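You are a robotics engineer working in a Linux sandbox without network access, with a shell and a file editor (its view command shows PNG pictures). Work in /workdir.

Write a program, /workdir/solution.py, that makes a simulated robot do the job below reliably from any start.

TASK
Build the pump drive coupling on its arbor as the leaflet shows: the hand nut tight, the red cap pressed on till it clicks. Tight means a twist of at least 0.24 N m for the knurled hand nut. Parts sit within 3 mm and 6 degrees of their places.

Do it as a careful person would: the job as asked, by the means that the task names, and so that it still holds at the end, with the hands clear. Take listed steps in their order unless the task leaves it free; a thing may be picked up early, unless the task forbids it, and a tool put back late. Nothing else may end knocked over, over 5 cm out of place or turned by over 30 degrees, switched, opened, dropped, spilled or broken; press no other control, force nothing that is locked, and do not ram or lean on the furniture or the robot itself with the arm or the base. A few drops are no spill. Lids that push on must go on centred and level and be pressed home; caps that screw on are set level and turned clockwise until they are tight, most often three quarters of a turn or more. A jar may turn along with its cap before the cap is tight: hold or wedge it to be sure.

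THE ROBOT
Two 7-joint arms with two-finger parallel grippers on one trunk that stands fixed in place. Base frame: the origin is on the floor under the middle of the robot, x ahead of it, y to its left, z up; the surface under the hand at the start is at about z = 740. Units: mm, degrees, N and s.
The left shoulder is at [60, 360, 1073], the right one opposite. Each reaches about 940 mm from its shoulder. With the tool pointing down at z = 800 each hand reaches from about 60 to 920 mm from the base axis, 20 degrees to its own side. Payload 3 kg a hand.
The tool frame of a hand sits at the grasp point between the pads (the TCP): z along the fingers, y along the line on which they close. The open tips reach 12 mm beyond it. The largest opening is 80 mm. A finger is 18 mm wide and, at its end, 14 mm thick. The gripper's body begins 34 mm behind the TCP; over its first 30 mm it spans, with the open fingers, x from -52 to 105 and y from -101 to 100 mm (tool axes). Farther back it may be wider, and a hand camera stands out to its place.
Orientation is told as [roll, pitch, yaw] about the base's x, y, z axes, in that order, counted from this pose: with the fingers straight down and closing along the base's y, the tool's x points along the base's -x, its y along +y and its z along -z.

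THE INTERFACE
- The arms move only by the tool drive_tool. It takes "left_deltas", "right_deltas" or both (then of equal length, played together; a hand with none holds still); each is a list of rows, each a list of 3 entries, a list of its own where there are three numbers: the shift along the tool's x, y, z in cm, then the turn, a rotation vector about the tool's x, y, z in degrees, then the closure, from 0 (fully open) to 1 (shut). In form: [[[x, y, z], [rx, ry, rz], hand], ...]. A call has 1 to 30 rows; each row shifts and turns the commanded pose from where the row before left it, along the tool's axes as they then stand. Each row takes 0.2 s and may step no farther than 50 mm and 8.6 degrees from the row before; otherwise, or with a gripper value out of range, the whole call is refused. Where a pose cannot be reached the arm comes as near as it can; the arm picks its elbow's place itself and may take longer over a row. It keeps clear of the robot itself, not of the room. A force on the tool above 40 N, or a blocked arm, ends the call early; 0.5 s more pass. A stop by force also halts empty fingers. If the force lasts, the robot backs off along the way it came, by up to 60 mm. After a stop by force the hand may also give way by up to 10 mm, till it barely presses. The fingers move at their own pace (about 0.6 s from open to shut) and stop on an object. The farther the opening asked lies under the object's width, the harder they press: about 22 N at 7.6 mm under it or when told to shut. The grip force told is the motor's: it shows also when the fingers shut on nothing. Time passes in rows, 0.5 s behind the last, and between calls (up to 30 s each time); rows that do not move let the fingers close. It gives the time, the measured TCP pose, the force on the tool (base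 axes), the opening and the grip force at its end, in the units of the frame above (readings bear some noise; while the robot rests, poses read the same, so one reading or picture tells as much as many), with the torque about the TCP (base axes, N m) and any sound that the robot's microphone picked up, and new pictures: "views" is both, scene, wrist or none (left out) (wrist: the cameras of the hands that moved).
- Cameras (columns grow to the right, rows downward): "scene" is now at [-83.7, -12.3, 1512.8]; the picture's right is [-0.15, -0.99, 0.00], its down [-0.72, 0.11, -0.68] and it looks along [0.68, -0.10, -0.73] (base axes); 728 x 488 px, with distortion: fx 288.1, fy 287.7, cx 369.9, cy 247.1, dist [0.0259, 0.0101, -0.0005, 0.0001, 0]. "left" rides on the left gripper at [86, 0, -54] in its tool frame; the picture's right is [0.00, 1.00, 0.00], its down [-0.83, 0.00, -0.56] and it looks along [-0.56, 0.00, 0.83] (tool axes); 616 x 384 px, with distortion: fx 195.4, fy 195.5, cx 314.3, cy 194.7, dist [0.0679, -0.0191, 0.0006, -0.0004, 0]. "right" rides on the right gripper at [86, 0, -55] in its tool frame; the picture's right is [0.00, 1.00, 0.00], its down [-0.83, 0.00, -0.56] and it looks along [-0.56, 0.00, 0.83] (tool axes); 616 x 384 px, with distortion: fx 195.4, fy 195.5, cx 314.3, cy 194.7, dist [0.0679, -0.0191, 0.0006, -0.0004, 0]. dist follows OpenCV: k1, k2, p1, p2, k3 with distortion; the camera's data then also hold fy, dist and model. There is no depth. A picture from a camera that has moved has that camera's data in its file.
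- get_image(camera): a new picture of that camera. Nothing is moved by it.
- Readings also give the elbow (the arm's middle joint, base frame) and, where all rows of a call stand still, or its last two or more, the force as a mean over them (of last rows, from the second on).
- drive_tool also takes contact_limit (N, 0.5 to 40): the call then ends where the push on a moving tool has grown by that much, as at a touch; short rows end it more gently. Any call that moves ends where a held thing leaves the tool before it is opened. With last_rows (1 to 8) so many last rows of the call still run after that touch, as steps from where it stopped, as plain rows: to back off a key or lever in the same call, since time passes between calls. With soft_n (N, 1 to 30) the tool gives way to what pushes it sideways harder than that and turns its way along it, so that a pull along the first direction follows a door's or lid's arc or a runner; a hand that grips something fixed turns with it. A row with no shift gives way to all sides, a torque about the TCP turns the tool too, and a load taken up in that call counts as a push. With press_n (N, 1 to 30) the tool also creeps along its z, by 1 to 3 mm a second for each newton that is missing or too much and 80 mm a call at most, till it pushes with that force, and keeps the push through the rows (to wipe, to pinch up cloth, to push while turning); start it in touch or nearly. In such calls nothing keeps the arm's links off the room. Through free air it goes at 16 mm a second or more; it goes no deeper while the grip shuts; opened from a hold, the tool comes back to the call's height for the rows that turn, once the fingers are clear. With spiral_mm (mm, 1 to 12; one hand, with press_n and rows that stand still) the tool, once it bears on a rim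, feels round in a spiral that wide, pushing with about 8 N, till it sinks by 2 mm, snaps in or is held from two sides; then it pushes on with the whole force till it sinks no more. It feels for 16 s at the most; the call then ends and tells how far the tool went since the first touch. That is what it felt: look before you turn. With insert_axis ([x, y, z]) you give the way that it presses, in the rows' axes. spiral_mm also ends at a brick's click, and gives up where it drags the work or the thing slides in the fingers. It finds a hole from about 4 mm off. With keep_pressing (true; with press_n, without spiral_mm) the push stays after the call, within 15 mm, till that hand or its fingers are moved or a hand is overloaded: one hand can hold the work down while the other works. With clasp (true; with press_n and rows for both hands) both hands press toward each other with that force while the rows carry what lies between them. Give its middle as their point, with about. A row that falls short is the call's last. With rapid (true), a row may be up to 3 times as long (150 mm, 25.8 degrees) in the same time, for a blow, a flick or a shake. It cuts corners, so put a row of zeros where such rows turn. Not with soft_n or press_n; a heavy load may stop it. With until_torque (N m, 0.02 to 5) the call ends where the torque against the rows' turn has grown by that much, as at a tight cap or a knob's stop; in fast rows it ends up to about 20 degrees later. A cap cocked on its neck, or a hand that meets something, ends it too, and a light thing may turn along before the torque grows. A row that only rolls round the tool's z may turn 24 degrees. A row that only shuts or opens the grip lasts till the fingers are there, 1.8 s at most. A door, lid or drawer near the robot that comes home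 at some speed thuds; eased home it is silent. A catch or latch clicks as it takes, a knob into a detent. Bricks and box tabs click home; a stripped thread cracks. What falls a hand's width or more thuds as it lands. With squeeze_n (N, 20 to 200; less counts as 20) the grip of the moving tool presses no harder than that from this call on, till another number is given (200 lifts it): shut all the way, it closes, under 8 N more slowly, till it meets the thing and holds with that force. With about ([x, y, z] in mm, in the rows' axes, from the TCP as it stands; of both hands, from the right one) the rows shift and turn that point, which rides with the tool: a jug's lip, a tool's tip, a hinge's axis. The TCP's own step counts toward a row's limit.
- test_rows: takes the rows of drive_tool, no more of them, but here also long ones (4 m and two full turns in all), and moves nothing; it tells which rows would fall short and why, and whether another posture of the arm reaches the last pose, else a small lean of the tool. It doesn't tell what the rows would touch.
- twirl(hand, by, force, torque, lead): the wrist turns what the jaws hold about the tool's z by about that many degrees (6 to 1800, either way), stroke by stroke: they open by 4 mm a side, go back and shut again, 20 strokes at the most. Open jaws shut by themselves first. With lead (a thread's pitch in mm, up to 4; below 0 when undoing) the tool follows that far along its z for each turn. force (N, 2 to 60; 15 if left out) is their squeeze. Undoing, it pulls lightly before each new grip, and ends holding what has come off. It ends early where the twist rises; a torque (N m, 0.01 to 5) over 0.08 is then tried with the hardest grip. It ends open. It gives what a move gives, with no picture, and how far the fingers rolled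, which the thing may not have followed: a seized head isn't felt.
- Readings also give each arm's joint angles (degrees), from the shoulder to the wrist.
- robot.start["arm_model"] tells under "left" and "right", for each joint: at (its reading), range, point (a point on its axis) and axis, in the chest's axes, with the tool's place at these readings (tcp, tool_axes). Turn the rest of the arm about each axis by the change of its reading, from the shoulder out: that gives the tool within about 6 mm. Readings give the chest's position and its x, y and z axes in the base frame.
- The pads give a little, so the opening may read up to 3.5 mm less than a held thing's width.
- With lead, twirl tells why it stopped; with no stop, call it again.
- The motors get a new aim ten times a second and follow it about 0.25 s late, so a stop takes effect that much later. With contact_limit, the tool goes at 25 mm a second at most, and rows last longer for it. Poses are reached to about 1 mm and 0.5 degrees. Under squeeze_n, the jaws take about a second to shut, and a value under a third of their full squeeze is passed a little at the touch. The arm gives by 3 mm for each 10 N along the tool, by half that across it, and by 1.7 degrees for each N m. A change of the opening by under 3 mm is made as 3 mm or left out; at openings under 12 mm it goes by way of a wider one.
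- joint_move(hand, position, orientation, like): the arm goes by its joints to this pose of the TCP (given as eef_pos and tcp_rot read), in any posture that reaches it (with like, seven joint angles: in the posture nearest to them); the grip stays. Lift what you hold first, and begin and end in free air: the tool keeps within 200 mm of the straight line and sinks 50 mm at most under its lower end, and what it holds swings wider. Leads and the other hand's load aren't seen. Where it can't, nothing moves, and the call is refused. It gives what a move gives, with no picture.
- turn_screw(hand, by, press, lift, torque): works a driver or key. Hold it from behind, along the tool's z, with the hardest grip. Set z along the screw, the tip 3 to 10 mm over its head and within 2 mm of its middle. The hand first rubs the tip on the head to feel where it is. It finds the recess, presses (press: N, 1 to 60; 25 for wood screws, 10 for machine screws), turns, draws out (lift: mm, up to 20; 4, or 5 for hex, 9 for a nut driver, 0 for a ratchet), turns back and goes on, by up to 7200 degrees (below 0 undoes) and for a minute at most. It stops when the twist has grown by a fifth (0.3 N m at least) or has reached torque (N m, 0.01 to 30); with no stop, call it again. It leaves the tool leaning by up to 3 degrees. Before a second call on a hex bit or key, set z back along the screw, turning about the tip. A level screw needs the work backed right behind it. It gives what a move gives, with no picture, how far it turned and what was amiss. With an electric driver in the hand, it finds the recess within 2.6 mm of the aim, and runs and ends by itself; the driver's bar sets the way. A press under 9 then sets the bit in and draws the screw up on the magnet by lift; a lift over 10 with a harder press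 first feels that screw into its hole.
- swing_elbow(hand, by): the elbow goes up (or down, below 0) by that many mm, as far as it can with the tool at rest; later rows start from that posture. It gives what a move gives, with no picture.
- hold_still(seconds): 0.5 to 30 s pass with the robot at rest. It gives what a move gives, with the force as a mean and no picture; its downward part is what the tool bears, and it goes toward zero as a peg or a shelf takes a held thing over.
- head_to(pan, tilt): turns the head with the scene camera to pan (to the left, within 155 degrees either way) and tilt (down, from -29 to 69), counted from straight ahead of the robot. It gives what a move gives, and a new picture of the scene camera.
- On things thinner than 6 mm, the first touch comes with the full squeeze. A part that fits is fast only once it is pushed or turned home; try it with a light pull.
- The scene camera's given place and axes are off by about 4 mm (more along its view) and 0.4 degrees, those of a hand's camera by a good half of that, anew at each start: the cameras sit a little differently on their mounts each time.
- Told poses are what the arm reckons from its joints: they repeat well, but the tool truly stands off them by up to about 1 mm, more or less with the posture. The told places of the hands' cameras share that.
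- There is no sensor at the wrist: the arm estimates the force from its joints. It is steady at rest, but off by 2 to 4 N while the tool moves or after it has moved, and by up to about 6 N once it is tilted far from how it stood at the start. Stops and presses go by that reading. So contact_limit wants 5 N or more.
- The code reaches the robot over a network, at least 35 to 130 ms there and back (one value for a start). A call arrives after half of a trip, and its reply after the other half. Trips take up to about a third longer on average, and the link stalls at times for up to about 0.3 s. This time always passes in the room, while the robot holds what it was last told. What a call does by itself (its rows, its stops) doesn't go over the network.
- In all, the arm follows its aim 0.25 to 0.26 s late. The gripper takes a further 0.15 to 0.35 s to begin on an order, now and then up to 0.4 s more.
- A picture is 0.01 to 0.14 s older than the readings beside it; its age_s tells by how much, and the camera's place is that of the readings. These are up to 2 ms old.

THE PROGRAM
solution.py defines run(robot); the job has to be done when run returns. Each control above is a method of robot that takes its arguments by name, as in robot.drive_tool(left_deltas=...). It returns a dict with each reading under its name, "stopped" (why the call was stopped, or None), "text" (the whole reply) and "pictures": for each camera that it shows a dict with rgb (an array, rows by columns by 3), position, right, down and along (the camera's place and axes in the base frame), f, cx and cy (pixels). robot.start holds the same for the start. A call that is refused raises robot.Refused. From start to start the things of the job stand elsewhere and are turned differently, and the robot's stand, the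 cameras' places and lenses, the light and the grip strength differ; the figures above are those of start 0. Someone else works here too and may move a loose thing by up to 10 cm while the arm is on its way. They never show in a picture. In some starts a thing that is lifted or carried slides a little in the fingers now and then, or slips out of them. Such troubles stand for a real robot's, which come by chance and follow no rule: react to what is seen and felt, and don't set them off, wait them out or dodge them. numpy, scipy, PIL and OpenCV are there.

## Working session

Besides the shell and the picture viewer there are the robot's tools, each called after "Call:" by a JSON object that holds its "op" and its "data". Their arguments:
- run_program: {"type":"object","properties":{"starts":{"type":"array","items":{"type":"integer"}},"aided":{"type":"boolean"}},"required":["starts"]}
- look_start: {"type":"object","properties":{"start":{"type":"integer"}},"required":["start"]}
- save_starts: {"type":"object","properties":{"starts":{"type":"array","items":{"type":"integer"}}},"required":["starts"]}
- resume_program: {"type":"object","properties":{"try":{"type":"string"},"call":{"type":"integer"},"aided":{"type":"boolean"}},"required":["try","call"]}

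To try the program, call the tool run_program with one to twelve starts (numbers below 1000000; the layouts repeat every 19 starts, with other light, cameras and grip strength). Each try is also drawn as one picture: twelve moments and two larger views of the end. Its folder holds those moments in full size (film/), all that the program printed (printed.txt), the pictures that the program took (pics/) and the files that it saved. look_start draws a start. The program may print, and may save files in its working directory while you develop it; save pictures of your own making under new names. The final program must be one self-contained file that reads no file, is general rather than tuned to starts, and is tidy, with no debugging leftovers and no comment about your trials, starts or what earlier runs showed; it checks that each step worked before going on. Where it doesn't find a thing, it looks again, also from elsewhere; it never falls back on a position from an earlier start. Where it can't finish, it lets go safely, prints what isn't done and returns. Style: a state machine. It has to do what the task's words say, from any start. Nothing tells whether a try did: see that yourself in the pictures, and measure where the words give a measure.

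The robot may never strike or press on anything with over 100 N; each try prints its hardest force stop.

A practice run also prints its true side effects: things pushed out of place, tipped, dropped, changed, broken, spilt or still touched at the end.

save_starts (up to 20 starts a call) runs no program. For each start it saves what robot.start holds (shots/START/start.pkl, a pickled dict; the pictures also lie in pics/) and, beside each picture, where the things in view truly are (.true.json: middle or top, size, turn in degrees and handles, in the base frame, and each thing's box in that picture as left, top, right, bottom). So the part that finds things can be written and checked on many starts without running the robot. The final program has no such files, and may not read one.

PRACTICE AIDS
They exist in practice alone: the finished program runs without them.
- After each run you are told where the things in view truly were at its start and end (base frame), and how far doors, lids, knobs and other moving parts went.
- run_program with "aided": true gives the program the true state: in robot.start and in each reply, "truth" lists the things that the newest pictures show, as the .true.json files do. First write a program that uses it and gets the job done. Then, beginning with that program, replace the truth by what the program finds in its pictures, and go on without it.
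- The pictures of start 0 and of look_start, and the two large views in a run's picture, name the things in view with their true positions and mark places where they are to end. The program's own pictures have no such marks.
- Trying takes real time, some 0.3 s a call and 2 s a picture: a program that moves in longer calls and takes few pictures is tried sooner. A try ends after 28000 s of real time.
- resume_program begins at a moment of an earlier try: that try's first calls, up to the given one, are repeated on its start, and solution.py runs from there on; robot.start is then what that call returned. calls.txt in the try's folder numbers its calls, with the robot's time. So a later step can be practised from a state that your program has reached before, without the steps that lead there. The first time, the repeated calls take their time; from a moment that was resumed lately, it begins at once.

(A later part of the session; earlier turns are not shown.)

```bash
cd /workdir; cat dev/p00_head.py dev/p10_geom.py dev/p20_models.py dev/p30_view.py
```

```text
"""Builds the pump drive coupling on its arbor."""

import collections
import functools
import heapq
import itertools

import cv2
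import numpy as np
from scipy.spatial.transform import Rotation


# ---------------------------------------------------------------- geometry

UP = np.array([0.0, 0.0, 1.0])
FINGERS_DOWN = np.diag([-1.0, 1.0, -1.0])


def turn(vector):
    """Rotation matrix of a rotation vector in degrees."""
    return Rotation.from_rotvec(np.asarray(vector, float), degrees=True).as_matrix()


def rotvec(matrix):
    return Rotation.from_matrix(matrix).as_rotvec(degrees=True)


def wrap(angle, period=360.0):
    return (angle + period / 2) % period - period / 2


def heading(vector):
    return float(np.degrees(np.arctan2(vector[1], vector[0])))


def flat(angle):
    """Level unit vector with this heading."""
    return np.array([np.cos(np.radians(angle)), np.sin(np.radians(angle)), 0.0])


def norm(vector):
    return float(np.linalg.norm(vector))


def attitude(yaw, tilt=0.0):
    """Tool axes for a yaw and a tilt about the closing line; a tilt above 0 raises the camera."""
    (x, y, _), (c, s, _) = flat(yaw), flat(tilt)
    return np.array([[-x * c, -y, -x * s], [-y * c, x, -y * s], [s, 0.0, -c]])


class Pose:
    """A frame: its origin p and its axes R."""

    def __init__(self, p, R=None):
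        self.p = np.array(p, float)
        self.R = np.eye(3) if R is None else np.array(R, float)

    def __mul__(self, other):
        return Pose(self.out(other.p), self.R @ other.R)

    def inverse(self):
        return Pose(-self.R.T @ self.p, self.R.T)

    def out(self, points):
        return np.asarray(points, float) @ self.R.T + self.p

    def into(self, points):
        return (np.asarray(points, float) - self.p) @ self.R

    def shifted(self, shift):
        return Pose(self.p + shift, self.R)

    def raised(self, height):
        return self.shifted(height * UP)

    def nudged(self, six):
        """Shifted and turned along its own axes."""
        return self * Pose(six[:3], turn(six[3:]))

    @property
    def yaw(self):
        return heading(self.R[:, 0])


def upright(x, y, z, yaw=0.0):
    return Pose([x, y, z], turn([0, 0, yaw]))


def outside(one, other):
    """The distance from a corner's inside, given those from its two faces."""
    return np.where((one > 0) & (other > 0), np.sqrt(one * one + other * other), np.maximum(one, other))


class Solid:
    """A cylinder (one size: its radius) or a box (two half sizes) that stands along z.

    A hole only adds its rim to what is seen. lean shears the solid along x as it rises.
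    """

    def __init__(self, size, z0, z1, at=(0.0, 0.0), hole=False, foot=True, lean=0.0):
        self.round = np.isscalar(size)
        self.half = np.array([size, size] if self.round else size, float)
        self.z0, self.z1, self.at = z0, z1, np.array(at, float)
        self.hole, self.foot, self.lean = hole, foot, np.array([lean, 0.0])

    def across(self, points):
        return points[..., :2] - self.at - self.lean * points[..., 2:]

    def spot(self, xy, z):
        return np.c_[xy + self.at + self.lean * z, np.full(len(xy), z)]

    def distance(self, points):
        """Distance of points from the solid, below 0 inside it."""
        z = points[..., 2]
        x, y = points[..., 0] - self.at[0] - self.lean[0] * z, points[..., 1] - self.at[1]
        if self.round:
            side = np.sqrt(x * x + y * y) - self.half[0]
        else:
            side = outside((np.abs(x) - self.half[0]) / np.hypot(1, self.lean[0]), np.abs(y) - self.half[1])
        return outside(side, np.maximum(self.z0 - z, z - self.z1))

    def blocks(self, points, eye, grow):
        """How far the sight from the eye to each point gets, as a share of the way, past the solid grown by so much."""
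        xy, half = self.across(points), self.half + grow
        ray = np.c_[self.across(eye) - xy, eye[2] - points[:, 2]]
        ray = np.where(np.abs(ray) < 1e-9, 1e-9, ray)
        a, b = (self.z0 - grow - points[:, 2]) / ray[:, 2], (self.z1 + grow - points[:, 2]) / ray[:, 2]
        enter, leave = np.maximum(np.minimum(a, b), 0), np.minimum(np.maximum(a, b), 1)
        if self.round:
            square = (ray[:, :2] ** 2).sum(1)
            middle = -(xy * ray[:, :2]).sum(1) / square
            root = np.sqrt(np.maximum(middle ** 2 - ((xy ** 2).sum(1) - half[0] ** 2) / square, 0))
            enter, leave = np.maximum(enter, middle - root), np.minimum(leave, middle + root)
        else:
            a, b = (-half - xy) / ray[:, :2], (half - xy) / ray[:, :2]
            enter, leave = np.maximum(enter, np.minimum(a, b).max(1)), np.minimum(leave, np.maximum(a, b).min(1))
        return np.where(enter < leave, 1 - leave, 1.0)

    def rim(self, step, grow=0.0):
        """Points round the solid's section, grown by so much, and the normals there."""
        half = np.maximum(self.half + grow, 0.01)
        if self.round:
            angle = np.linspace(0, 2 * np.pi, 4 * max(2, int(np.ceil(1.6 * half[0] / step))), endpoint=False)
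            normal = np.c_[np.cos(angle), np.sin(angle)]
            return half[0] * normal, normal
        rim, normal = [], []
        for face in np.array([[1, 0], [0, 1], [-1, 0], [0, -1]]):
            along = np.abs(face[::-1])
            shares = np.linspace(-1, 1, 1 + int(np.ceil(2 * (along @ half) / step)))
            rim.append(face * half + shares[:, None] * along * half)
            normal.append(np.tile(face, (len(shares), 1)))
        return np.vstack(rim), np.vstack(normal).astype(float)

    def skin(self, step, grow=0.0):
        """Points all over the surface of the solid, grown by so much."""
        low, high = self.z0 - grow, max(self.z1 + grow, self.z0 - grow)
        points = [self.spot(self.rim(step, grow)[0], z)
                  for z in np.linspace(low, high, 1 + int(np.ceil((high - low) / step)))]
        for inset in np.arange(step, self.half.min() + grow + step / 2, step):
            points += [self.spot(self.rim(step, grow - inset)[0], z) for z in (low, high)]
        return np.vstack(points)

    def outline(self, eye, step):
        """Points on the edges as seen from the eye, and the edges' directions there."""
        rim, normal = self.rim(step)
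        away = self.across(eye)
        if not self.round:
            corners = np.array([[1, 1], [1, -1], [-1, 1], [-1, -1]]) * self.half
            clear = (np.abs(rim) < self.half - 1).any(1)
            rim, normal = rim[clear], normal[clear]
        elif norm(away) > 1.3 * self.half[0]:
            side = np.arctan2(away[1], away[0]) + np.array([-1, 1]) * np.arccos(self.half[0] / norm(away))
            corners = self.half[0] * np.c_[np.cos(side), np.sin(side)]
        else:
            corners = np.zeros((0, 2))
        along = np.c_[-normal[:, 1], normal[:, 0], np.zeros(len(rim))]
        points = [self.spot(rim, z) for z in (self.z1, self.z0)[:1 + self.foot]]
        ways = [along] * len(points)
        if not self.hole:
            for z in np.arange(self.z0 + 2, self.z1 - 1.9, step):
                points.append(self.spot(corners, z))
                ways.append(np.tile(np.r_[self.lean, 1], (len(corners), 1)))
        return np.vstack(points), np.vstack(ways)


class Body:
    """Solids at a pose, and the room that a hand has to leave round them."""

    def __init__(self, solids, pose, margin=0.0):
        self.shape, self.pose, self.margin = solids, pose, margin
        self.solids = [solid for solid in solids if not solid.hole]
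        corners = np.vstack([solid.spot(np.array([-solid.half, solid.half]), z)
                             for solid in self.solids for z in (solid.z0, solid.z1)])
        self.middle, self.half = (corners.max(0) + corners.min(0)) / 2, np.ptp(corners, axis=0) / 2

    def distance(self, points):
        local = self.pose.into(points)
        return np.min([solid.distance(local) for solid in self.solids], axis=0)


def clearance(points, bodies, plenty=20.0):
    """The least room between the points and the bodies' margins, up to plenty."""
    room, (x, y, z) = plenty, points.T.copy()
    for body in bodies:
        middle, half = body.pose.out(body.middle), np.abs(body.pose.R) @ body.half + room + body.margin
        near = (np.abs(z - middle[2]) < half[2]) & (np.abs(x - middle[0]) < half[0]) & (np.abs(y - middle[1]) < half[1])
        if near.any():
            room = min(room, body.distance(points[near]).min() - body.margin)
        if room <= 0:
            break
    return room


def sight(points, eye, bodies, grow):
    """How far the sight from the eye to each point gets past the bodies, as a share of the way."""
    share = np.ones(len(points))
    for body in bodies:
        local, local_eye = body.pose.into(points), body.pose.into(eye)
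        for solid in body.solids:
            share = np.minimum(share, solid.blocks(local, local_eye, grow))
    return share


def hidden(points, eye, bodies, grow):
    return sight(points, eye, bodies, grow) < 1


def cheapest_first(options, *checks):
    """Yields (cost, option) pairs from the cheapest up. Each check adds to a cost, and runs only when it has to."""
    queue = [(cost, k, 0, option) for k, (cost, option) in enumerate(options) if cost < np.inf]
    heapq.heapify(queue)
    while queue:
        cost, k, done, option = heapq.heappop(queue)
        if done == len(checks):
            yield cost, option
            continue
        cost += checks[done](option)
        if cost < np.inf:
            heapq.heappush(queue, (cost, k, done + 1, option))


def grid(xs, ys, z):
    return np.stack(np.meshgrid(xs, ys, [z], indexing="ij"), -1).reshape(-1, 3).astype(float)


# ---------------------------------------------------------------- the kit and the hand (mm)

BENCH = 740.0
PIN_CIRCLE = 37.0
HOLE_ANGLES = (45, 135, 225, 315)
HOLES = [PIN_CIRCLE * flat(angle)[:2] for angle in HOLE_ANGLES]
ARBOR_TIP = 127.0


class Kind:
    """What a thing looks like and, for a part, how it is handled.

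    period: the turn after which it looks the same (0: round).
    leans: the angles of its axis at which it may come to rest; flips: both its ends are alike.
    grip: the width that the jaws meet; tips: how high above its foot the fingers may end, the best first.
    seat: the height of its foot when it is home; entry: that of the top of what it goes on or into.
    fall: how far it may slide down by itself after the jaws let go.
    """

    def __init__(self, name, paint, solids, period=0, leans=(0,), flips=False, grip=0.0, tips=(), seat=0.0,
                 entry=ARBOR_TIP, fall=0.0):
        self.name, self.paint, self.solids, self.period = name, paint, solids, period
        self.leans, self.flips = leans, flips
        self.grip, self.tips, self.seat, self.fall = grip, tips, seat, fall
        self.hover = entry - seat + 12
        base = solids[0]
        self.radius = norm(base.half) if not base.round else base.half[0]
        self.height = max(solid.z1 for solid in solids)
        inner = base.skin(min(self.radius / 3, 30), -min(2.0, (base.z1 - base.z0) / 2))
        inner = inner[inner[:, 2] < 45]
        for solid in solids[1:]:
            if solid.z1 >= base.z1 and (solid.hole or solid.z0 >= base.z1):
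                inner = inner[solid.distance(inner * [1, 1, 0] + solid.z1 * UP) > 1]
        self.inner = inner[np.random.default_rng(0).permutation(len(inner))[:32]]
        self.outer = base.spot(base.rim(self.radius / 2, 8)[0], 0.0)

    def middle(self, pose):
        return pose.out(self.height / 2 * UP)

    def reversed(self, pose):
        """The same place, taken up end for end."""
        return pose * Pose(self.height * UP, turn([180, 0, 0]))

    def depth(self, lean):
        """How far it reaches below its middle when its axis leans by so much."""
        return np.abs(flat(lean)) @ [self.height / 2, self.radius, 0]

    def resting(self, lean=0.0, yaw=0.0):
        """Its pose at rest on the origin."""
        axes = turn([0, 0, yaw]) @ turn([0, lean, 0])
        return Pose(self.depth(lean) * UP - self.height / 2 * axes[:, 2], axes)


ARBOR = Kind("arbor", "slate", [Solid((61.9, 79.9), 0, 9.6), Solid(29.8, 9.6, 23.2), Solid((10, 10), 23.2, 46.5),
                                Solid(7.75, 46.5, 88.2), Solid(5.8, 88.2, 126.2)], period=180)
RACK = Kind("pin rack", "grey", [Solid((20, 82), 0, 20)]
            + [Solid(6.5, 0, 20, (0, y), hole=True) for y in (-63, -21, 21, 63)], period=180)
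STAND = Kind("washer stand", "grey", [Solid((20, 24), 0, 3), Solid((20, 8), 3, 12)], period=180)
LEAFLET = Kind("leaflet", "grey", [Solid((2, 210), 0, 263, (2, 0), lean=0.53), Solid((95, 210), 0, 3, (98, 0)),
                                   Solid((2, 210), 0, 263, (191, 0), lean=-0.18)], period=360)

DRIVE_HUB = Kind("drive hub", "grey", [Solid(51.85, 0, 11.6), Solid(19.8, 11.6, 25.6, foot=False),
                                       Solid((10.6, 10.6), 0, 25.6, hole=True)]
                 + [Solid(6.5, 0, 11.6, at, hole=True) for at in HOLES],
                 period=90, grip=40, tips=(14,), seat=24, fall=2)
COLLAR = Kind("collar", "brass", [Solid(17.5, 0, 9.8), Solid(8.9, 0, 9.8, hole=True)],
              leans=(0, 90), flips=True, grip=35, tips=(2,), seat=50, fall=34)
PIN = Kind("pin", "edges", [Solid(5.9, 0, 43)],
           leans=(0, 90), flips=True, grip=12, tips=(15, 28), seat=26, entry=36, fall=2)
BUSH = Kind("bush", "orange", [Solid(11.7, 0, 33), Solid(6.4, 0, 33, hole=True)],
            leans=(0, 90), flips=True, grip=23, tips=(9, 18, 14), seat=36, entry=70, fall=8)
PUMP_HUB = Kind("pump hub", "blue", [Solid(51.8, 0, 11.6), Solid(19.9, 11.6, 31.4, foot=False),
                                     Solid(8.4, 0, 31.4, hole=True)]
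                + [Solid(13.5, 0, 11.6, at, hole=True) for at in HOLES],
                period=90, grip=40, tips=(14, 19), seat=60, fall=4)
WASHER = Kind("washer", "black", [Solid(15.8, 0, 3.6), Solid(6.4, 0, 3.6, hole=True)],
              grip=31, tips=(-2, 1.2), seat=92, fall=8)
NUT = Kind("nut", "brass", [Solid(16.9, 4, 15.8), Solid(10.9, 0, 4), Solid(5.95, 0, 15.8, hole=True)],
           leans=(0, 90, 180), grip=35, tips=(4,), seat=106.5, fall=2)
CAP = Kind("cap", "red", [Solid(8.2, 0, 13.3), Solid(5.8, 0, 11, hole=True)],
           leans=(0, 90, 180), grip=16, tips=(2,), seat=116)

ORDER = [DRIVE_HUB, COLLAR] + 4 * [PIN] + 4 * [BUSH] + [PUMP_HUB, WASHER, NUT, CAP]


def fingers(width):
    """The two fingers at this opening, in the tool's frame."""
    solids = []
    for side in (-1, 1):
        solids.append(Solid((9, 7), -10, 12, (0, side * (width / 2 + 7))))
        solids.append(Solid((11, 12), -40, -10, (0, side * (width / 2 + 15))))
    return solids


PALM = [Solid((23, 102), -126, -34)]


# ---------------------------------------------------------------- pictures and edge fitting

def ramp(values, zero, one):
    return np.clip((values - zero) / (one - zero), 0, 1)


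class View:
    """A hand camera's picture. mount holds the camera's corrections, white the bench's colour in it."""

    def __init__(self, picture, hand, width, mount=np.zeros(6), white=None):
        self.rgb = picture["rgb"].astype(np.float32)
        self.smooth = cv2.GaussianBlur(self.rgb, (0, 0), 0.6)
        axes = np.array([picture["right"], picture["down"], picture["along"]], float).T
        self.told = Pose(picture["position"], Rotation.from_matrix(axes).as_matrix())
        self.focal = np.array([picture["f"], picture.get("fy", picture["f"])])
        self.centre = np.array([picture["cx"], picture["cy"]])
        self.dist = np.array(picture.get("dist", np.zeros(5)), float)
        self.size = np.array(self.rgb.shape[1::-1])
        self.hand = hand
        self.blockers = [Body(fingers(width + 1) + PALM, hand)]
        self.correct(mount)
        self.white = self.bench_colour() if white is None else white
        self.paints = {}

    def correct(self, mount):
        self.camera = self.told.nudged(mount)
        self.eye = self.camera.p

    def project(self, points, camera=None):
        local = (camera or self.camera).into(points)
        xy = np.clip(local[..., :2] / np.maximum(local[..., 2:], 1.0), -1.75, 1.75)
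        x, y = xy[..., 0], xy[..., 1]
        k1, k2, p1, p2, k3 = self.dist
        r2 = x * x + y * y
        gain = 1 + r2 * (k1 + r2 * (k2 + r2 * k3))
        bent = np.stack([x * gain + 2 * p1 * x * y + p2 * (r2 + 2 * x * x),
                         y * gain + p1 * (r2 + 2 * y * y) + 2 * p2 * x * y], -1)
        return np.where(r2[..., None] < 3.0, bent * self.focal + self.centre, -50.0)

    def inside(self, pixels, border=6):
        return ((pixels >= border) & (pixels < self.size - 1 - border)).all(-1)

    def sees(self, points, bodies=()):
        return self.inside(self.project(points)) & ~hidden(points, self.eye, self.blockers + list(bodies), 1.5)

    def sample(self, image, pixels):
        shape = pixels.shape[:-1]
        flat_pixels = pixels.reshape(-1, 2).astype(np.float32)
        padded = np.vstack([flat_pixels, np.zeros((1024 - len(flat_pixels) % 1024, 2), np.float32)])
        values = cv2.remap(image, padded.reshape(-1, 1024, 2), None, cv2.INTER_LINEAR, borderMode=cv2.BORDER_REPLICATE)
        return values.reshape(-1, *image.shape[2:])[:len(flat_pixels)].reshape(*shape, *image.shape[2:])

    def bench_colour(self):
        spots = grid(np.arange(380, 800, 15), np.arange(-480, 480, 15), BENCH)
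        return np.median(self.sample(self.smooth, self.project(spots[self.sees(spots)])), axis=0)

    def slopes(self):
        """The products xx, xy and yy of the picture's gradients."""
        x, y = (cv2.Sobel(np.log(self.smooth + 20), cv2.CV_32F, *order) / 4 for order in ((1, 0), (0, 1)))
        return cv2.GaussianBlur(np.dstack([(x * x).sum(2), (x * y).sum(2), (y * y).sum(2)]), (0, 0), 0.8)

    def paint(self, name):
        """How well each pixel, taken against the bench's colour, passes for this paint."""
        if name not in self.paints:
            red, green, blue = cv2.split(np.log((self.smooth + 4) / (self.white + 4)).astype(np.float32))
            warm, cool = red - green, blue - green
            tint = cv2.GaussianBlur(cool - warm, (0, 0), 1.0)
            dent = cv2.morphologyEx(green, cv2.MORPH_BLACKHAT, np.ones((27, 27), np.uint8))
            pit = cv2.morphologyEx(red, cv2.MORPH_BLACKHAT, np.ones((11, 11), np.uint8))
            neutral = ramp(np.maximum(np.abs(warm), np.abs(cool)), 0.3, 0.2)
            self.paints = {
                "orange": ramp(warm, 0.3, 0.55) * ramp(cool, -0.15, -0.35),
                "red": ramp(warm, 0.4, 0.7) * ramp(cool, -0.35, -0.2),
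                "dark red": ramp(pit, 0.2, 0.4) * cv2.erode(ramp(warm, 0.4, 0.7), np.ones((5, 5))),
                "brass": ramp(cool, -0.12, -0.3) * ramp(warm, 0.5, 0.3),
                "blue": ramp(tint, 0.45, 0.8),
                "grey": ramp(tint, 0.05, 0.12) * ramp(tint, 0.45, 0.35),
                "slate": ramp(tint, 0.12, 0.22) * ramp(tint, 0.55, 0.4) * ramp(green, 0.1, -0.1),
                "black": neutral * np.maximum(ramp(green, -0.5, -0.9), ramp(dent, 0.25, 0.6)),
                "edges": ramp(np.sqrt(cv2.dilate(self.slopes[..., ::2].sum(2), np.ones((13, 13)))), 0.04, 0.12)}
        return self.paints[name]

    def depths(self, bodies):
        """How far each pixel's sight gets past the hand and the bodies; 0 on the picture's border."""
        coarse = self.size // 4
        pixels = grid(4 * np.arange(coarse[0]) + 1.5, 4 * np.arange(coarse[1]) + 1.5, 0)[:, None, :2].copy()
        lens = np.array([[self.focal[0], 0, self.centre[0]], [0, self.focal[1], self.centre[1]], [0, 0, 1]])
        rays = np.c_[cv2.undistortPoints(pixels, lens, self.dist)[:, 0], np.ones(len(pixels))] @ self.camera.R.T
        ends = self.eye + 1000 * rays / np.linalg.norm(rays, axis=1, keepdims=True)
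        depth = 1000 * sight(ends, self.eye, self.blockers + list(bodies), 1.5).reshape(coarse).T
        depth = cv2.resize(depth.astype(np.float32), tuple(self.size), interpolation=cv2.INTER_NEAREST)
        depth[[0, -1]], depth[:, [0, -1]] = 0, 0
        return depth

    def edge_points(self, solids, pose, bodies=(), spacing=3.0):
        """The model's edge points that are in view (model frame), their pixels and their normals."""
        eye = pose.into(self.eye)
        step = max(1.2, spacing * norm(eye) / self.focal[0])
        points, ways = map(np.vstack, zip(*[solid.outline(eye, step) for solid in solids]))
        keep = ~hidden(points, eye, [Body(solids, Pose(np.zeros(3)))], -0.15) & self.sees(pose.out(points), bodies)
        points, ways = points[keep], ways[keep]
        pixels = self.project(pose.out(points))
        along = self.project(pose.out(points + 0.5 * ways)) - pixels
        along /= np.linalg.norm(along, axis=1, keepdims=True) + 1e-9
        return points, pixels, np.c_[-along[:, 1], along[:, 0]]

    def find_edges(self, pixels, normals, reach):
        """Offset along each normal to the likeliest edge within reach, and that edge's contrast."""
        offsets = np.arange(-np.ceil(reach) - 1, np.ceil(reach) + 1.1, 0.5)
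        tangents = np.c_[normals[:, 1], -normals[:, 0]]
        spots = (pixels[:, None, None] + offsets[None, :, None, None] * normals[:, None, None]
                 + np.array([-1.0, 0.0, 1.0])[None, None, :, None] * tangents[:, None, None])
        profile = self.sample(self.smooth, spots).mean(2)
        slope = np.linalg.norm(profile[:, 2:] - profile[:, :-2], axis=-1)
        slope /= 20 + profile.mean((1, 2))[:, None]
        peak = (slope[:, 1:-1] >= slope[:, 2:]) & (slope[:, 1:-1] > slope[:, :-2])
        rank = peak * np.sqrt(slope[:, 1:-1]) * np.exp(-0.7 * (offsets[2:-2] / reach) ** 2)
        best, rows = rank.argmax(1), np.arange(len(pixels))
        before, at, after = slope[rows, best], slope[rows, best + 1], slope[rows, best + 2]
        fraction = np.clip(0.5 * (after - before) / np.maximum(2 * at - before - after, 1e-6), -0.5, 0.5)
        return offsets[2:-2][best] + 0.5 * fraction, at * peak[rows, best]


class Fit:
    """A fitted pose, the share of the model's edges that the pictures bear out, and their number."""

    def __init__(self, pose, support=0.0, count=0, mount=None):
        self.pose = Pose(pose.p, Rotation.from_matrix(pose.R).as_matrix())
        self.support, self.count, self.mount = support, count, mount

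    @property
    def merit(self):
        """What decides between two readings of the same thing."""
        return self.count * (self.support - 0.4)


def fit_model(views, solids, pose, slack, bodies=(), reaches=(5, 3, 2, 1.5, 1.5), frame=None, mount_slack=None):
    """Moves a model till its edges lie on those of the views.

    slack tells how far it may be off along and about its own axes or those of frame (0: not at all).
    With mount_slack, the corrections of the views' camera are fitted as well.
    """
    slack = np.r_[slack, np.zeros(6) if mount_slack is None else mount_slack].astype(float)
    free = np.flatnonzero(slack)
    values = np.zeros(12)
    support, count = 0.0, 0
    frame = frame or pose

    def moved(trial):
        return frame.nudged(trial[:6]) * frame.inverse() * pose

    def pixels_at(view, points, trial):
        camera = None if mount_slack is None else view.told.nudged(trial[6:])
        return view.project(moved(trial).out(points), camera)

    for reach in reaches:
        slopes, gaps, contrasts = [], [], []
        for view in views:
            if mount_slack is not None:
                view.correct(values[6:])
            points, pixels, normals = view.edge_points(solids, moved(values), bodies)
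            if len(points):
                gap, contrast = view.find_edges(pixels, normals, reach)
                slopes.append(np.stack([((pixels_at(view, points, values + 0.05 * np.eye(12)[k]) - pixels)
                                         * normals).sum(1) / 0.05 for k in free], 1))
                gaps.append(gap)
                contrasts.append(contrast)
        if sum(map(len, gaps)) < 8:
            return Fit(pose)
        slope, gap, contrast = np.vstack(slopes), np.concatenate(gaps), np.concatenate(contrasts)
        trust = np.clip((contrast - 0.02) / 0.10, 0, 1)
        change = np.zeros(len(free))
        for width in (reach, 0.6 * reach, 0.4 * reach, 0.3 * reach):
            weight = trust / (1 + ((gap - slope @ change) / width) ** 2) ** 2
            change = np.linalg.solve((slope.T * weight) @ slope + np.diag(slack[free] ** -2),
                                     (slope.T * weight) @ gap - values[free] / slack[free] ** 2)
        values[free] += change
        support = float(np.mean(ramp(contrast, 0.02, 0.08) * (np.abs(gap - slope @ change) < 0.9)))
        count = len(gap)
    if mount_slack is not None:
        for view in views:
            view.correct(values[6:])
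    return Fit(moved(values), support, count, values[6:])
```

```bash
cd /workdir; cat dev/p50_arm.py dev/p60_plan.py
```

```text
# ---------------------------------------------------------------- the arms

UPPER_ARM, FOREARM = 327.0, 393.0


class Aim:
    """A tool pose as place, yaw and tilt. The yaw counts whole turns, so it tells the wrist's way."""

    def __init__(self, p, yaw, tilt=0.0):
        self.p, self.yaw, self.tilt = np.array(p, float), float(yaw), float(tilt)

    @property
    def pose(self):
        return Pose(self.p, attitude(self.yaw, self.tilt))

    def shifted(self, shift):
        return Aim(self.p + shift, self.yaw, self.tilt)

    def raised(self, height):
        return self.shifted(height * UP)

    def at_height(self, z):
        return self.raised(z - self.p[2])

    def toward(self, other, share):
        return Aim(self.p + share * (other.p - self.p), self.yaw + share * (other.yaw - self.yaw),
                   self.tilt + share * (other.tilt - self.tilt))


class Arm:
    """One arm: keeps track of its commanded pose and turns aims into rows."""

    def __init__(self, robot, name):
        self.robot, self.name = robot, name
        self.side = 1 if name == "left" else -1
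        self.shoulder = np.array([60.0, 360.0 * self.side, 1073.0])
        self.mount, self.white, self.arbor = np.zeros(6), None, None
        self.closure, self.sounds = 0.0, ""
        self.home = Aim([600, 370 * self.side, 1280], 0)
        self.model = robot.start["arm_model"][name]
        self.chest = Pose(robot.start["chest position"], np.transpose(robot.start["chest axes"]))
        self.aim = Aim(np.zeros(3), 0.0)
        self.read(robot.start)
        self.adopt(self.pose)

    def read(self, reply):
        self.reply = reply  # DBG
        self.pose = Pose(reply[self.name + "_eef_pos"],
                         Rotation.from_euler("xyz", reply[self.name + "_tcp_rot"], degrees=True).as_matrix()
                         @ FINGERS_DOWN)
        self.force = np.array(reply[self.name + "_ft_force"], float)
        self.torque = np.array(reply[self.name + "_ft_torque"], float)
        self.width = float(reply[self.name + "_width"])
        self.squeeze = float(reply[self.name + "_finger_force"])
        self.joints = np.array(reply[self.name + "_joint angles"], float)
        self.sounds += str(reply.get("heard") or "")
        return reply

    def adopt(self, pose):
        """Takes this as the commanded pose."""
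        self.command = pose
        yaw = self.aim.yaw + wrap(heading(pose.R[:, 1]) - 90 - self.aim.yaw)
        tilt = np.degrees(np.arctan2(-pose.R[:, 2] @ flat(yaw), -pose.R[2, 2]))
        self.aim = Aim(pose.p, yaw, tilt)
        self.doubt = 1.0

    def plan_rows(self, aims, step):
        poses, start = [], self.aim
        for aim in aims:
            swing = np.hypot(aim.yaw - start.yaw, aim.tilt - start.tilt)
            count = int(np.ceil(max(norm(aim.p - start.p) / step, swing / 7.4, 1e-6 * (aim is aims[-1]))))
            shares = np.arange(1, count + 1) / count
            if step > 20 and norm(aim.p - start.p) > 20:
                shares = np.r_[0.4 / count, shares[:-1], 1 - 0.3 / count, 1]
            poses += [start.toward(aim, share) for share in shares]
            start = aim
        return poses

    def row(self, start, end):
        return [(start.into(end.p) / 10).tolist(), rotvec(start.R.T @ end.R).tolist(), float(self.closure)]

    def drive(self, rows, **options):
        return self.read(self.robot.drive_tool(**{self.name + "_deltas": rows}, **options))

    def still(self, count):
        return [self.row(self.command, self.command)] * count

    def move(self, *aims, step=44.0, rest=0, free=True, **options):
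        """Goes through the aims; gives the reason why it didn't get there, or None. free: nothing pushes the hand."""
        askew = rotvec(self.command.R.T @ self.aim.pose.R)
        if norm(askew) > 1:
            count = int(norm(askew) // 8) + 1
            self.drive([[[0.0, 0.0, 0.0], (askew / count).tolist(), float(self.closure)]] * count)
            self.command = Pose(self.command.p, self.aim.pose.R)
        waypoints = self.plan_rows(aims, step) + [aims[-1]] * rest
        for first in range(0, len(waypoints), 30):
            batch = waypoints[first:first + 30]
            poses = [self.command] + [aim.pose for aim in batch]
            stopped = self.drive([self.row(a, b) for a, b in zip(poses, poses[1:])], **options)["stopped"]
            if not stopped and self.distance(batch[-1]) > 9:
                stopped = "the arm fell short"
                note('  SHORT', self.pose.p - batch[-1].p, self.distance(batch[-1]))  # DBG
            if stopped:
                self.aim = min(batch, key=self.distance)
                self.adopt(Pose(self.pose.p, self.aim.pose.R) if "row's line" in stopped else self.pose)
                return stopped
            self.doubt += 0.01 + (0.0006 * norm(poses[-1].p - poses[0].p)) ** 2
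            self.aim, self.command = batch[-1], poses[-1]
        if free:
            self.doubt += self.distance(self.aim) > 4
            if self.distance(self.aim) > 4: note('  off', self.pose.p - self.aim.p, self.distance(self.aim))  # DBG
            gain = self.doubt / (self.doubt + 0.12)
            self.doubt *= 1 - gain
            self.command = Pose(self.command.p + gain * (self.pose.p - self.command.p),
                                turn(0.6 * gain * rotvec(self.pose.R @ self.command.R.T)) @ self.command.R)
        return None

    def distance(self, aim):
        """How far the hand is from an aim, in mm and degrees together."""
        return norm(aim.p - self.pose.p) + norm(rotvec(aim.pose.R.T @ self.pose.R))

    def reaches(self, aims):
        """Asks the robot whether the arm can follow these aims."""
        steps, start = [], self.aim
        for aim in aims:
            count = int(abs(aim.yaw - start.yaw) // 45) + 1
            steps += [start.toward(aim, (k + 1) / count).pose for k in range(count)]
            start = aim
        rows = [self.row(a, b) for a, b in zip([self.command] + steps, steps)]
        try:
            return "every row is in reach" in self.robot.test_rows(**{self.name + "_deltas": rows})["text"]
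        except self.robot.Refused:
            return False

    def elbow_path(self, aims):
        """Where the elbow's two joints pass on the way through the aims, if the joints move as little as they can."""
        model, joints, path = self.model, self.joints, []
        for aim in self.plan_rows(aims, 60.0):
            link, points, axes = self.chest, [], []
            for point, axis, angle in zip(model["point"], model["axis"], joints - model["at"]):
                points.append(link.out(point))
                axes.append(link.R @ axis)
                rotation = turn(angle * np.array(axis))
                link = link * Pose(point - rotation @ point, rotation)
            tool = link * Pose(model["tcp"], np.transpose(model["tool_axes"]))
            slopes = np.vstack([np.cross(axes, tool.p - points).T / 1000, np.transpose(axes)])
            error = np.r_[np.degrees(aim.p - tool.p) / 1000, rotvec(aim.pose.R @ tool.R.T)]
            joints = joints + slopes.T @ np.linalg.solve(slopes @ slopes.T + 1e-4 * np.eye(6), error)
            path += points[2:4]

    def untwist(self):
        """Takes out the twist that the upper arm gathers on its ways; the hand is high up, with no yaw or tilt."""
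        for _ in range(4):
            if abs(self.joints[2]) > 24:
                like = self.joints + self.joints[2] * np.array([1, 0, -1, 0, 0, 0, 0])
                self.read(self.robot.joint_move(hand=self.name, position=self.aim.p.tolist(),
                                                orientation=[0.0, 0.0, 0.0], like=like.tolist()))
                self.aim = Aim(self.aim.p, 0)
                self.adopt(self.pose)
                note('  untwist', self.joints)  # DBG

    def open_to(self, width, rest=0, **options):
        self.closure = float(np.clip(1 - width / 80.0, 0, 1))
        return self.drive(self.still(1 + rest), **options)

    def press(self, force, **options):
        """Pushes straight down with this force."""
        self.drive(self.still(5), press_n=force, insert_axis=(self.command.R.T @ -UP).tolist(), **options)
        self.adopt(self.pose)

    def look(self):
        reply = self.robot.get_image(camera=self.name)
        view = View(reply["pictures"][self.name], self.pose, self.width, self.mount, self.white)
        self.white = view.white
        return view

    def wrist(self, aim):
        """The frame of the wrist's bend at this aim, with z along its axis."""
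        axis = aim.pose.R[:, 2]
        inward = (self.shoulder - aim.p) * [1, 1, 0]
        inward -= axis * (inward @ axis)
        inward /= norm(inward)
        across = axis[[1, 2, 0]] * inward[[2, 0, 1]] - axis[[2, 0, 1]] * inward[[1, 2, 0]]
        return Pose(aim.p - 207 * axis + 88 * inward, np.array([axis, inward, across]).T)

    def easy_yaw(self, spot):
        """The yaw at this spot that leaves the wrist as much turn one way as the other."""
        return heading(spot - self.shoulder) - 45 * self.side

    def kink(self, aim):
        """The cost of a wrist that is straight or bent backward, where the arm would swing its elbow wide."""
        reach = self.wrist(aim).p - self.shoulder
        span = norm(reach)
        dip = np.arccos(min(1.0, (span ** 2 + FOREARM ** 2 - UPPER_ARM ** 2) / (2 * span * FOREARM)))
        cosine, sine, _ = flat(np.degrees(dip - np.arcsin(reach[2] / span)) + 12)
        ahead, aside, up = attitude(aim.yaw - heading(reach), aim.tilt)[:, 2]
        inward = -sine * ahead - cosine * up
        return 100 * max(0.0, 0.27 - np.hypot(max(inward, 0), aside)) + 30 * max(0.0, 0.25 - inward)

    def strain(self, aim):
        """How awkward an aim is for this arm: endless where it is out of reach."""
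        stretch = norm(self.wrist(aim).p - self.shoulder)
        roll = abs(aim.yaw - self.easy_yaw(aim.p))
        if not 220 < stretch < UPPER_ARM + FOREARM - 2.5 or roll > 162:
            return np.inf
        return ((roll / 100) ** 4 + max(0.0, stretch - 640) / 12 + max(0.0, 100 - self.side * aim.p[1]) / 150
                + self.kink(aim))


# ---------------------------------------------------------------- planning

TRAVEL = 930.0
HAND = np.vstack([solid.skin(8) for solid in (
    Solid((23, 102), -60, -34), Solid((27, 102), -80, -60), Solid((32, 102), -105, -80),
    Solid((13.5, 14), -88, -48, (-38.5, 0)), Solid((15, 22), -75, -34, (90, 0)),
    Solid((25, 8), -80, -68, (55, 0)))] + [Solid(55, -280, -105).skin(20)])
WRIST = Solid(58, -130, 130).skin(25)
EYE = np.array([86.0, 0.0, -54.0])
ELBOW_ROOM = 80.0
DETOUR = 40.0


class Thing(Body):
    """Something that was found on the bench or put on the arbor.

    studied: it needs no closer look; suspect: it did not go on as it was, so it has to be set down and looked at.
    """

    def __init__(self, kind, pose, support=1.0, margin=2.0, studied=False, suspect=False):
        super().__init__(kind.solids, pose, margin)
        self.kind, self.support, self.studied, self.suspect = kind, support, studied, suspect

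    @property
    def lean(self):
        return lean_of(self.pose)

    @property
    def centre(self):
        return self.kind.middle(self.pose)

    def askew(self):
        """The small turn, in radians, by which it is off standing or lying level."""
        x, y, z = self.pose.R[:, 2]
        return np.array([y, -x, 0]) * z / np.hypot(x, y) if abs(z) < 0.707 else np.array([-y, x, 0]) * np.sign(z)


def finger_depth(tilt):
    """How far the fingers reach below the TCP."""
    return 12 * np.cos(np.radians(tilt)) + 9 * abs(np.sin(np.radians(tilt)))


@functools.lru_cache(maxsize=None)
def finger_points(widths):
    return np.vstack([solid.skin(7) for width in widths for solid in fingers(width)])


def room_at(arm, aim, widths, bodies):
    """The room that the hand and wrist have at this aim, with the fingers at these openings."""
    pose, wrist = aim.pose, arm.wrist(aim)
    points = np.vstack([pose.out(HAND), wrist.out(WRIST)])
    return min(points[:, 2].min() - BENCH - 4,
               clearance(np.vstack([points, pose.out(finger_points(widths))]), bodies))


def room_above(arm, aim, widths, bodies):
    """The least room on the straight way down to this aim."""
    room = room_at(arm, aim, widths, bodies)
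    for rise in (30, 70, 120):
        if room > 0 and aim.p[2] + rise < TRAVEL + 20:
            room = min(room, room_at(arm, aim.raised(rise), widths, bodies))
    return room


def crowding(room):
    return np.inf if room <= 0 else 30 / (room + 1.5) - 30 / 21.5


def route(arm, start, end, bodies):
    """Aims that lead from start to end past the tall bodies; where needed, the hand draws back or levels to turn."""
    def gates(aim):
        inward = np.r_[420, 200 * arm.side, aim.p[2]] - aim.p
        drawn = [(0, aim)] + [(pull, aim.shifted(min(pull, norm(way)) * way / (norm(way) + 1e-6)))
                              for pull in (70, 150, 280) for way in (inward, inward * [1, 0, 0])]
        return drawn + [(pull + 40, Aim(gate.p, gate.yaw)) for pull, gate in drawn[:5:2] if abs(aim.tilt) > 20]

    def leg_is_clear(a, b):
        count = int(max(norm(b.p - a.p) / 30, abs(b.yaw - a.yaw) / 15, abs(b.tilt - a.tilt) / 15)) + 1
        steps = [a.toward(b, k / count) for k in range(1, count + (b not in (start, end)))]
        return all(arm.strain(aim) < np.inf and arm.kink(aim) < most_kink and room_at(arm, aim, (80,), bodies) > 0
                   for aim in steps)

    for most_kink in (max(arm.kink(start), arm.kink(end)) + 10, np.inf):
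        firsts = [(pull, gate) for pull, gate in gates(start) if not pull or leg_is_clear(start, gate)]
        lasts = [(pull, gate) for pull, gate in gates(end) if not pull or leg_is_clear(end, gate)]
        pairs = sorted(itertools.product(firsts, lasts), key=lambda pair: pair[0][0] + pair[1][0])
        for (early, first), (late, last) in pairs:
            if leg_is_clear(first, last):
                return [first] * (early > 0) + [last] * (late > 0) + [end]
    return None


def centred(held, kind):
    """A part's pose in the tool's frame, square between the pads as they set it, and foot first if it flips."""
    axis = held.R[:, 2]
    square = turn(np.degrees(np.cross(axis, axis * [1, 0, 1]))) @ held.R
    held = Pose(kind.middle(held) * [1, 0, 1] - kind.height / 2 * square[:, 2], square)
    return kind.reversed(held) if kind.flips and axis[2] > 0 else held


class Grasp:
    """A way to take a part: the arm, the hand's yaw and tilt, and how much wider than the part the jaws open.

    tip: how high above the part's underside the fingers end; along: how far from the middle of a lying part.
    aside: how far the part is off the middle of the jaws, which then draw it in; back: how far the hand stands back.
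    skew: how far the jaws are turned from square to a lying part; such a hold only serves to fetch it into the open.
    """

    def __init__(self, arm, part, yaw, tilt, tip, along=0.0, back=0.0, skew=0.0, spare=0.0, aside=0.0):
        self.arm, self.part, self.yaw, self.tilt = arm, part, yaw, tilt
        self.tip, self.along, self.back, self.skew, self.aside = tip, along, back, skew, aside
        self.opening = np.abs(flat(skew)) @ [part.kind.grip, part.kind.height, 0] + spare

    @property
    def aim(self):
        part, axis, (cosine, sine, _) = self.part, self.part.pose.R[:, 2], flat(self.tilt)
        yaw = self.yaw + self.skew + (wrap(heading(axis) - self.yaw, 180) if part.lean == 90 else 0)
        rise = self.tip + finger_depth(self.tilt) - part.kind.depth(part.lean)
        behind = np.sign(sine) * max(0.0, 12 * abs(sine) - 9 * cosine) + self.back
        x, y, z = rise * UP + behind * flat(yaw) + self.aside * flat(yaw + 90)
        a, b, _ = part.askew()
        return Aim(part.centre + self.along * axis + [x + b * z, y - a * z, z + a * y - b * x],
                   yaw, self.tilt + np.degrees(flat(yaw + 90) @ [a, b, 0]))

    def hold(self, hand):
        """The part's pose in the tool's frame once the jaws have shut on it there."""
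        part = self.part
        return centred(hand.inverse() * spun(part.kind, part.pose, self.skew), part.kind)

    def holds(self, width):
        """Tells whether jaws that stand so wide can have the part between them."""
        sizes = (self.part.kind.grip, self.part.kind.height)[:1 + bool(self.skew)]
        return min(sizes) - 5 < width < norm(sizes) + 3

    def room(self, bodies):
        shut = self.part.kind.grip
        widths = (shut, (shut + self.opening) / 2, self.opening) if self.aside or self.skew else (shut, self.opening)
        return room_above(self.arm, self.aim, widths, bodies)


def grasps(arms, part, fine):
    """The grasps of a part that are in reach, each with its cost; fine adds those for tight corners."""
    kind = part.kind
    if part.lean == 90:
        yaws = wrap(heading(part.pose.R[:, 2])) + np.array([-360, -180, 0, 180, 360])
        holds = [(10 * abs(share), dict(along=share * kind.height)) for share in (0, -0.2, 0.2, -0.35, 0.35)]
        holds += fine * [(abs(wrap(skew, 90)) / 3 + 2 * back, dict(skew=skew, back=back))
                         for skew in range(-75, 91, 15) if skew for back in (0, 5)]
        holds = [(cost + 10 * k, dict(hold, tip=tip)) for cost, hold in holds
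                 for k, tip in enumerate((1.5, 0.6 * kind.radius))]
    else:
        yaws = range(-270, 271, 5 if fine else 10)
        floor = BENCH + 0.5 - part.centre[2] + kind.height / 2
        holds = [(7 * k + 2 * back, dict(tip=tip, back=back)) for k, tip in enumerate(kind.tips) if tip > floor
                 for back in (0, 4)[:1 + fine]]
    tilts = (-22, -8, 8, 22, 38, 45, 49, 53) if fine else (-15, 0, 15, 30, 45, 52)
    jaws = [(0, 22, 0), (4, 12, 0)] + fine * [(10, 8, 0), (12, 32, -11), (12, 32, 11), (16, 57, -24), (16, 57, 24)]
    for tilt, arm, yaw, (hold_cost, hold) in itertools.product(tilts, arms, yaws, holds):
        snug = Grasp(arm, part, yaw, tilt, **hold)
        aim = snug.aim
        slant = abs(part.pose.R[:, 2] @ flat(aim.yaw - snug.skew + 90)) * kind.radius
        cost = hold_cost + 0.16 * abs(tilt) + 7 * (tilt < 0) + 4 * (tilt > 50) + slant ** 2 + arm.strain(aim)
        if cost < np.inf and slant < 6 and arm.strain(aim.at_height(TRAVEL)) < np.inf:
            for jaw_cost, spare, aside in jaws:
                if snug.opening + spare <= 80:
                    yield cost + jaw_cost, Grasp(arm, part, yaw, tilt, spare=spare, aside=aside, **hold)


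class Put:
    """A way to set a held part on a place: the hand's yaw, how far above the place it lets go, and the part's lean."""

    def __init__(self, place, yaw, drop=0.0, lean=0.0):
        self.place, self.yaw, self.drop, self.lean = place, yaw, drop, lean

    def aim(self, held, rise=0.0):
        """The aim at which the part's foot is so far above its place."""
        tilt = np.degrees(np.arctan2(held.R[0, 2], -held.R[2, 2]))
        tilt -= np.sign(tilt) * self.lean
        return Aim(self.place.p + rise * UP - attitude(self.yaw, tilt) @ held.p, self.yaw, tilt)


def put_room(arm, kind, held, put, bodies):
    return room_above(arm, put.aim(held, put.drop), (kind.grip + 10,), bodies)


def ranked_puts(arm, kind, held, places, bodies):
    """Yields the ways to set a held part on one of its places, with their costs. Far places are filled first."""
    def options():
        for place in places:
            level = Put(place, 0.0).aim(held).pose * held
            first = (place.yaw - level.yaw) % kind.period if kind.period else 0
            for yaw in np.arange(first - 270, 271, kind.period or 15):
                cost = 0.2 * (max(other.p[0] for other in places) - place.p[0]) + arm.strain(Put(place, yaw).aim(held))
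                for drop in np.unique(np.round(kind.fall * np.array([0, 0.5, 1]))):
                    yield cost + 0.25 * drop, Put(place, yaw, drop)

    def blindness(put):
        hover = put.aim(held, kind.hover).pose
        watched = np.vstack([(hover * held).out(kind.inner), put.place.out(kind.inner * [1, 1, 0] + kind.height * UP)])
        near = [body for body in bodies if body.distance(put.place.p[None])[0] < 40]
        return 12 * hidden(watched, hover.out(EYE), near, 2.0).mean()

    if abs(Put(places[0], 0.0).aim(held).tilt) < 58:
        yield from cheapest_first(options(), lambda put: crowding(put_room(arm, kind, held, put, bodies)), blindness)


def bench_put(grasp, held, spot, yaw):
    """The way to set a held part on the bench so that it settles a quarter turn nearer upright, or else as it lay."""
    kind, lean = grasp.part.kind, grasp.part.lean
    tipping = np.degrees(np.arctan2(kind.radius, kind.height / 2))
    nearer = lean - 90 + np.array([0, 0.3, 0.55]) * (tipping if lean == 90 else 90 - tipping)
    for angle in [lean] if grasp.skew else [*nearer[nearer >= 0], lean]:
        put = Put(Pose(spot + (kind.depth(angle) - flat(angle)[0] * kind.height / 2) * UP), yaw, lean=angle)
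        aim = put.aim(held)
        lowest = min(aim.pose.out(HAND)[:, 2].min() - 4.5, aim.p[2] - finger_depth(aim.tilt) - 1)
        put.drop = max(0.0, BENCH - lowest)
        if put.drop < 4:
            break
    return put


def ranked_grasps(arms, parts, places, bodies):
    """Yields the grasps of like parts with their costs, which count what it takes to get the part home from there."""
    kind, known = parts[0].kind, {}
    rest = [body for body in bodies if body not in parts]

    def onward(grasp):
        if grasp.skew:
            return 2 * DETOUR
        held = grasp.hold(grasp.aim.pose)
        key = grasp.arm, *np.round(held.p), *np.round(held.R[:, 0 if kind.period else 2], 2)
        if key not in known:
            by_bench = DETOUR * (2 if 0 < grasp.part.lean == bench_put(grasp, held, BENCH * UP, 0).lean else 1)
            known[key] = min(next(ranked_puts(grasp.arm, kind, held, places, rest), [np.inf])[0], by_bench)
        return known[key]

    def tightness(grasp):
        return crowding(grasp.room([body for body in bodies if body is not grasp.part]))

    def tier(fine):
        if fine:
            yield DETOUR, None
        options = ((cost + DETOUR * fine + 40 * max(0.0, 0.6 - part.support), grasp)
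                   for part in parts for cost, grasp in grasps(arms, part, fine))
        yield from cheapest_first(options, onward, tightness)

    return (two for two in heapq.merge(tier(False), tier(True), key=lambda two: two[0]) if two[1])
```

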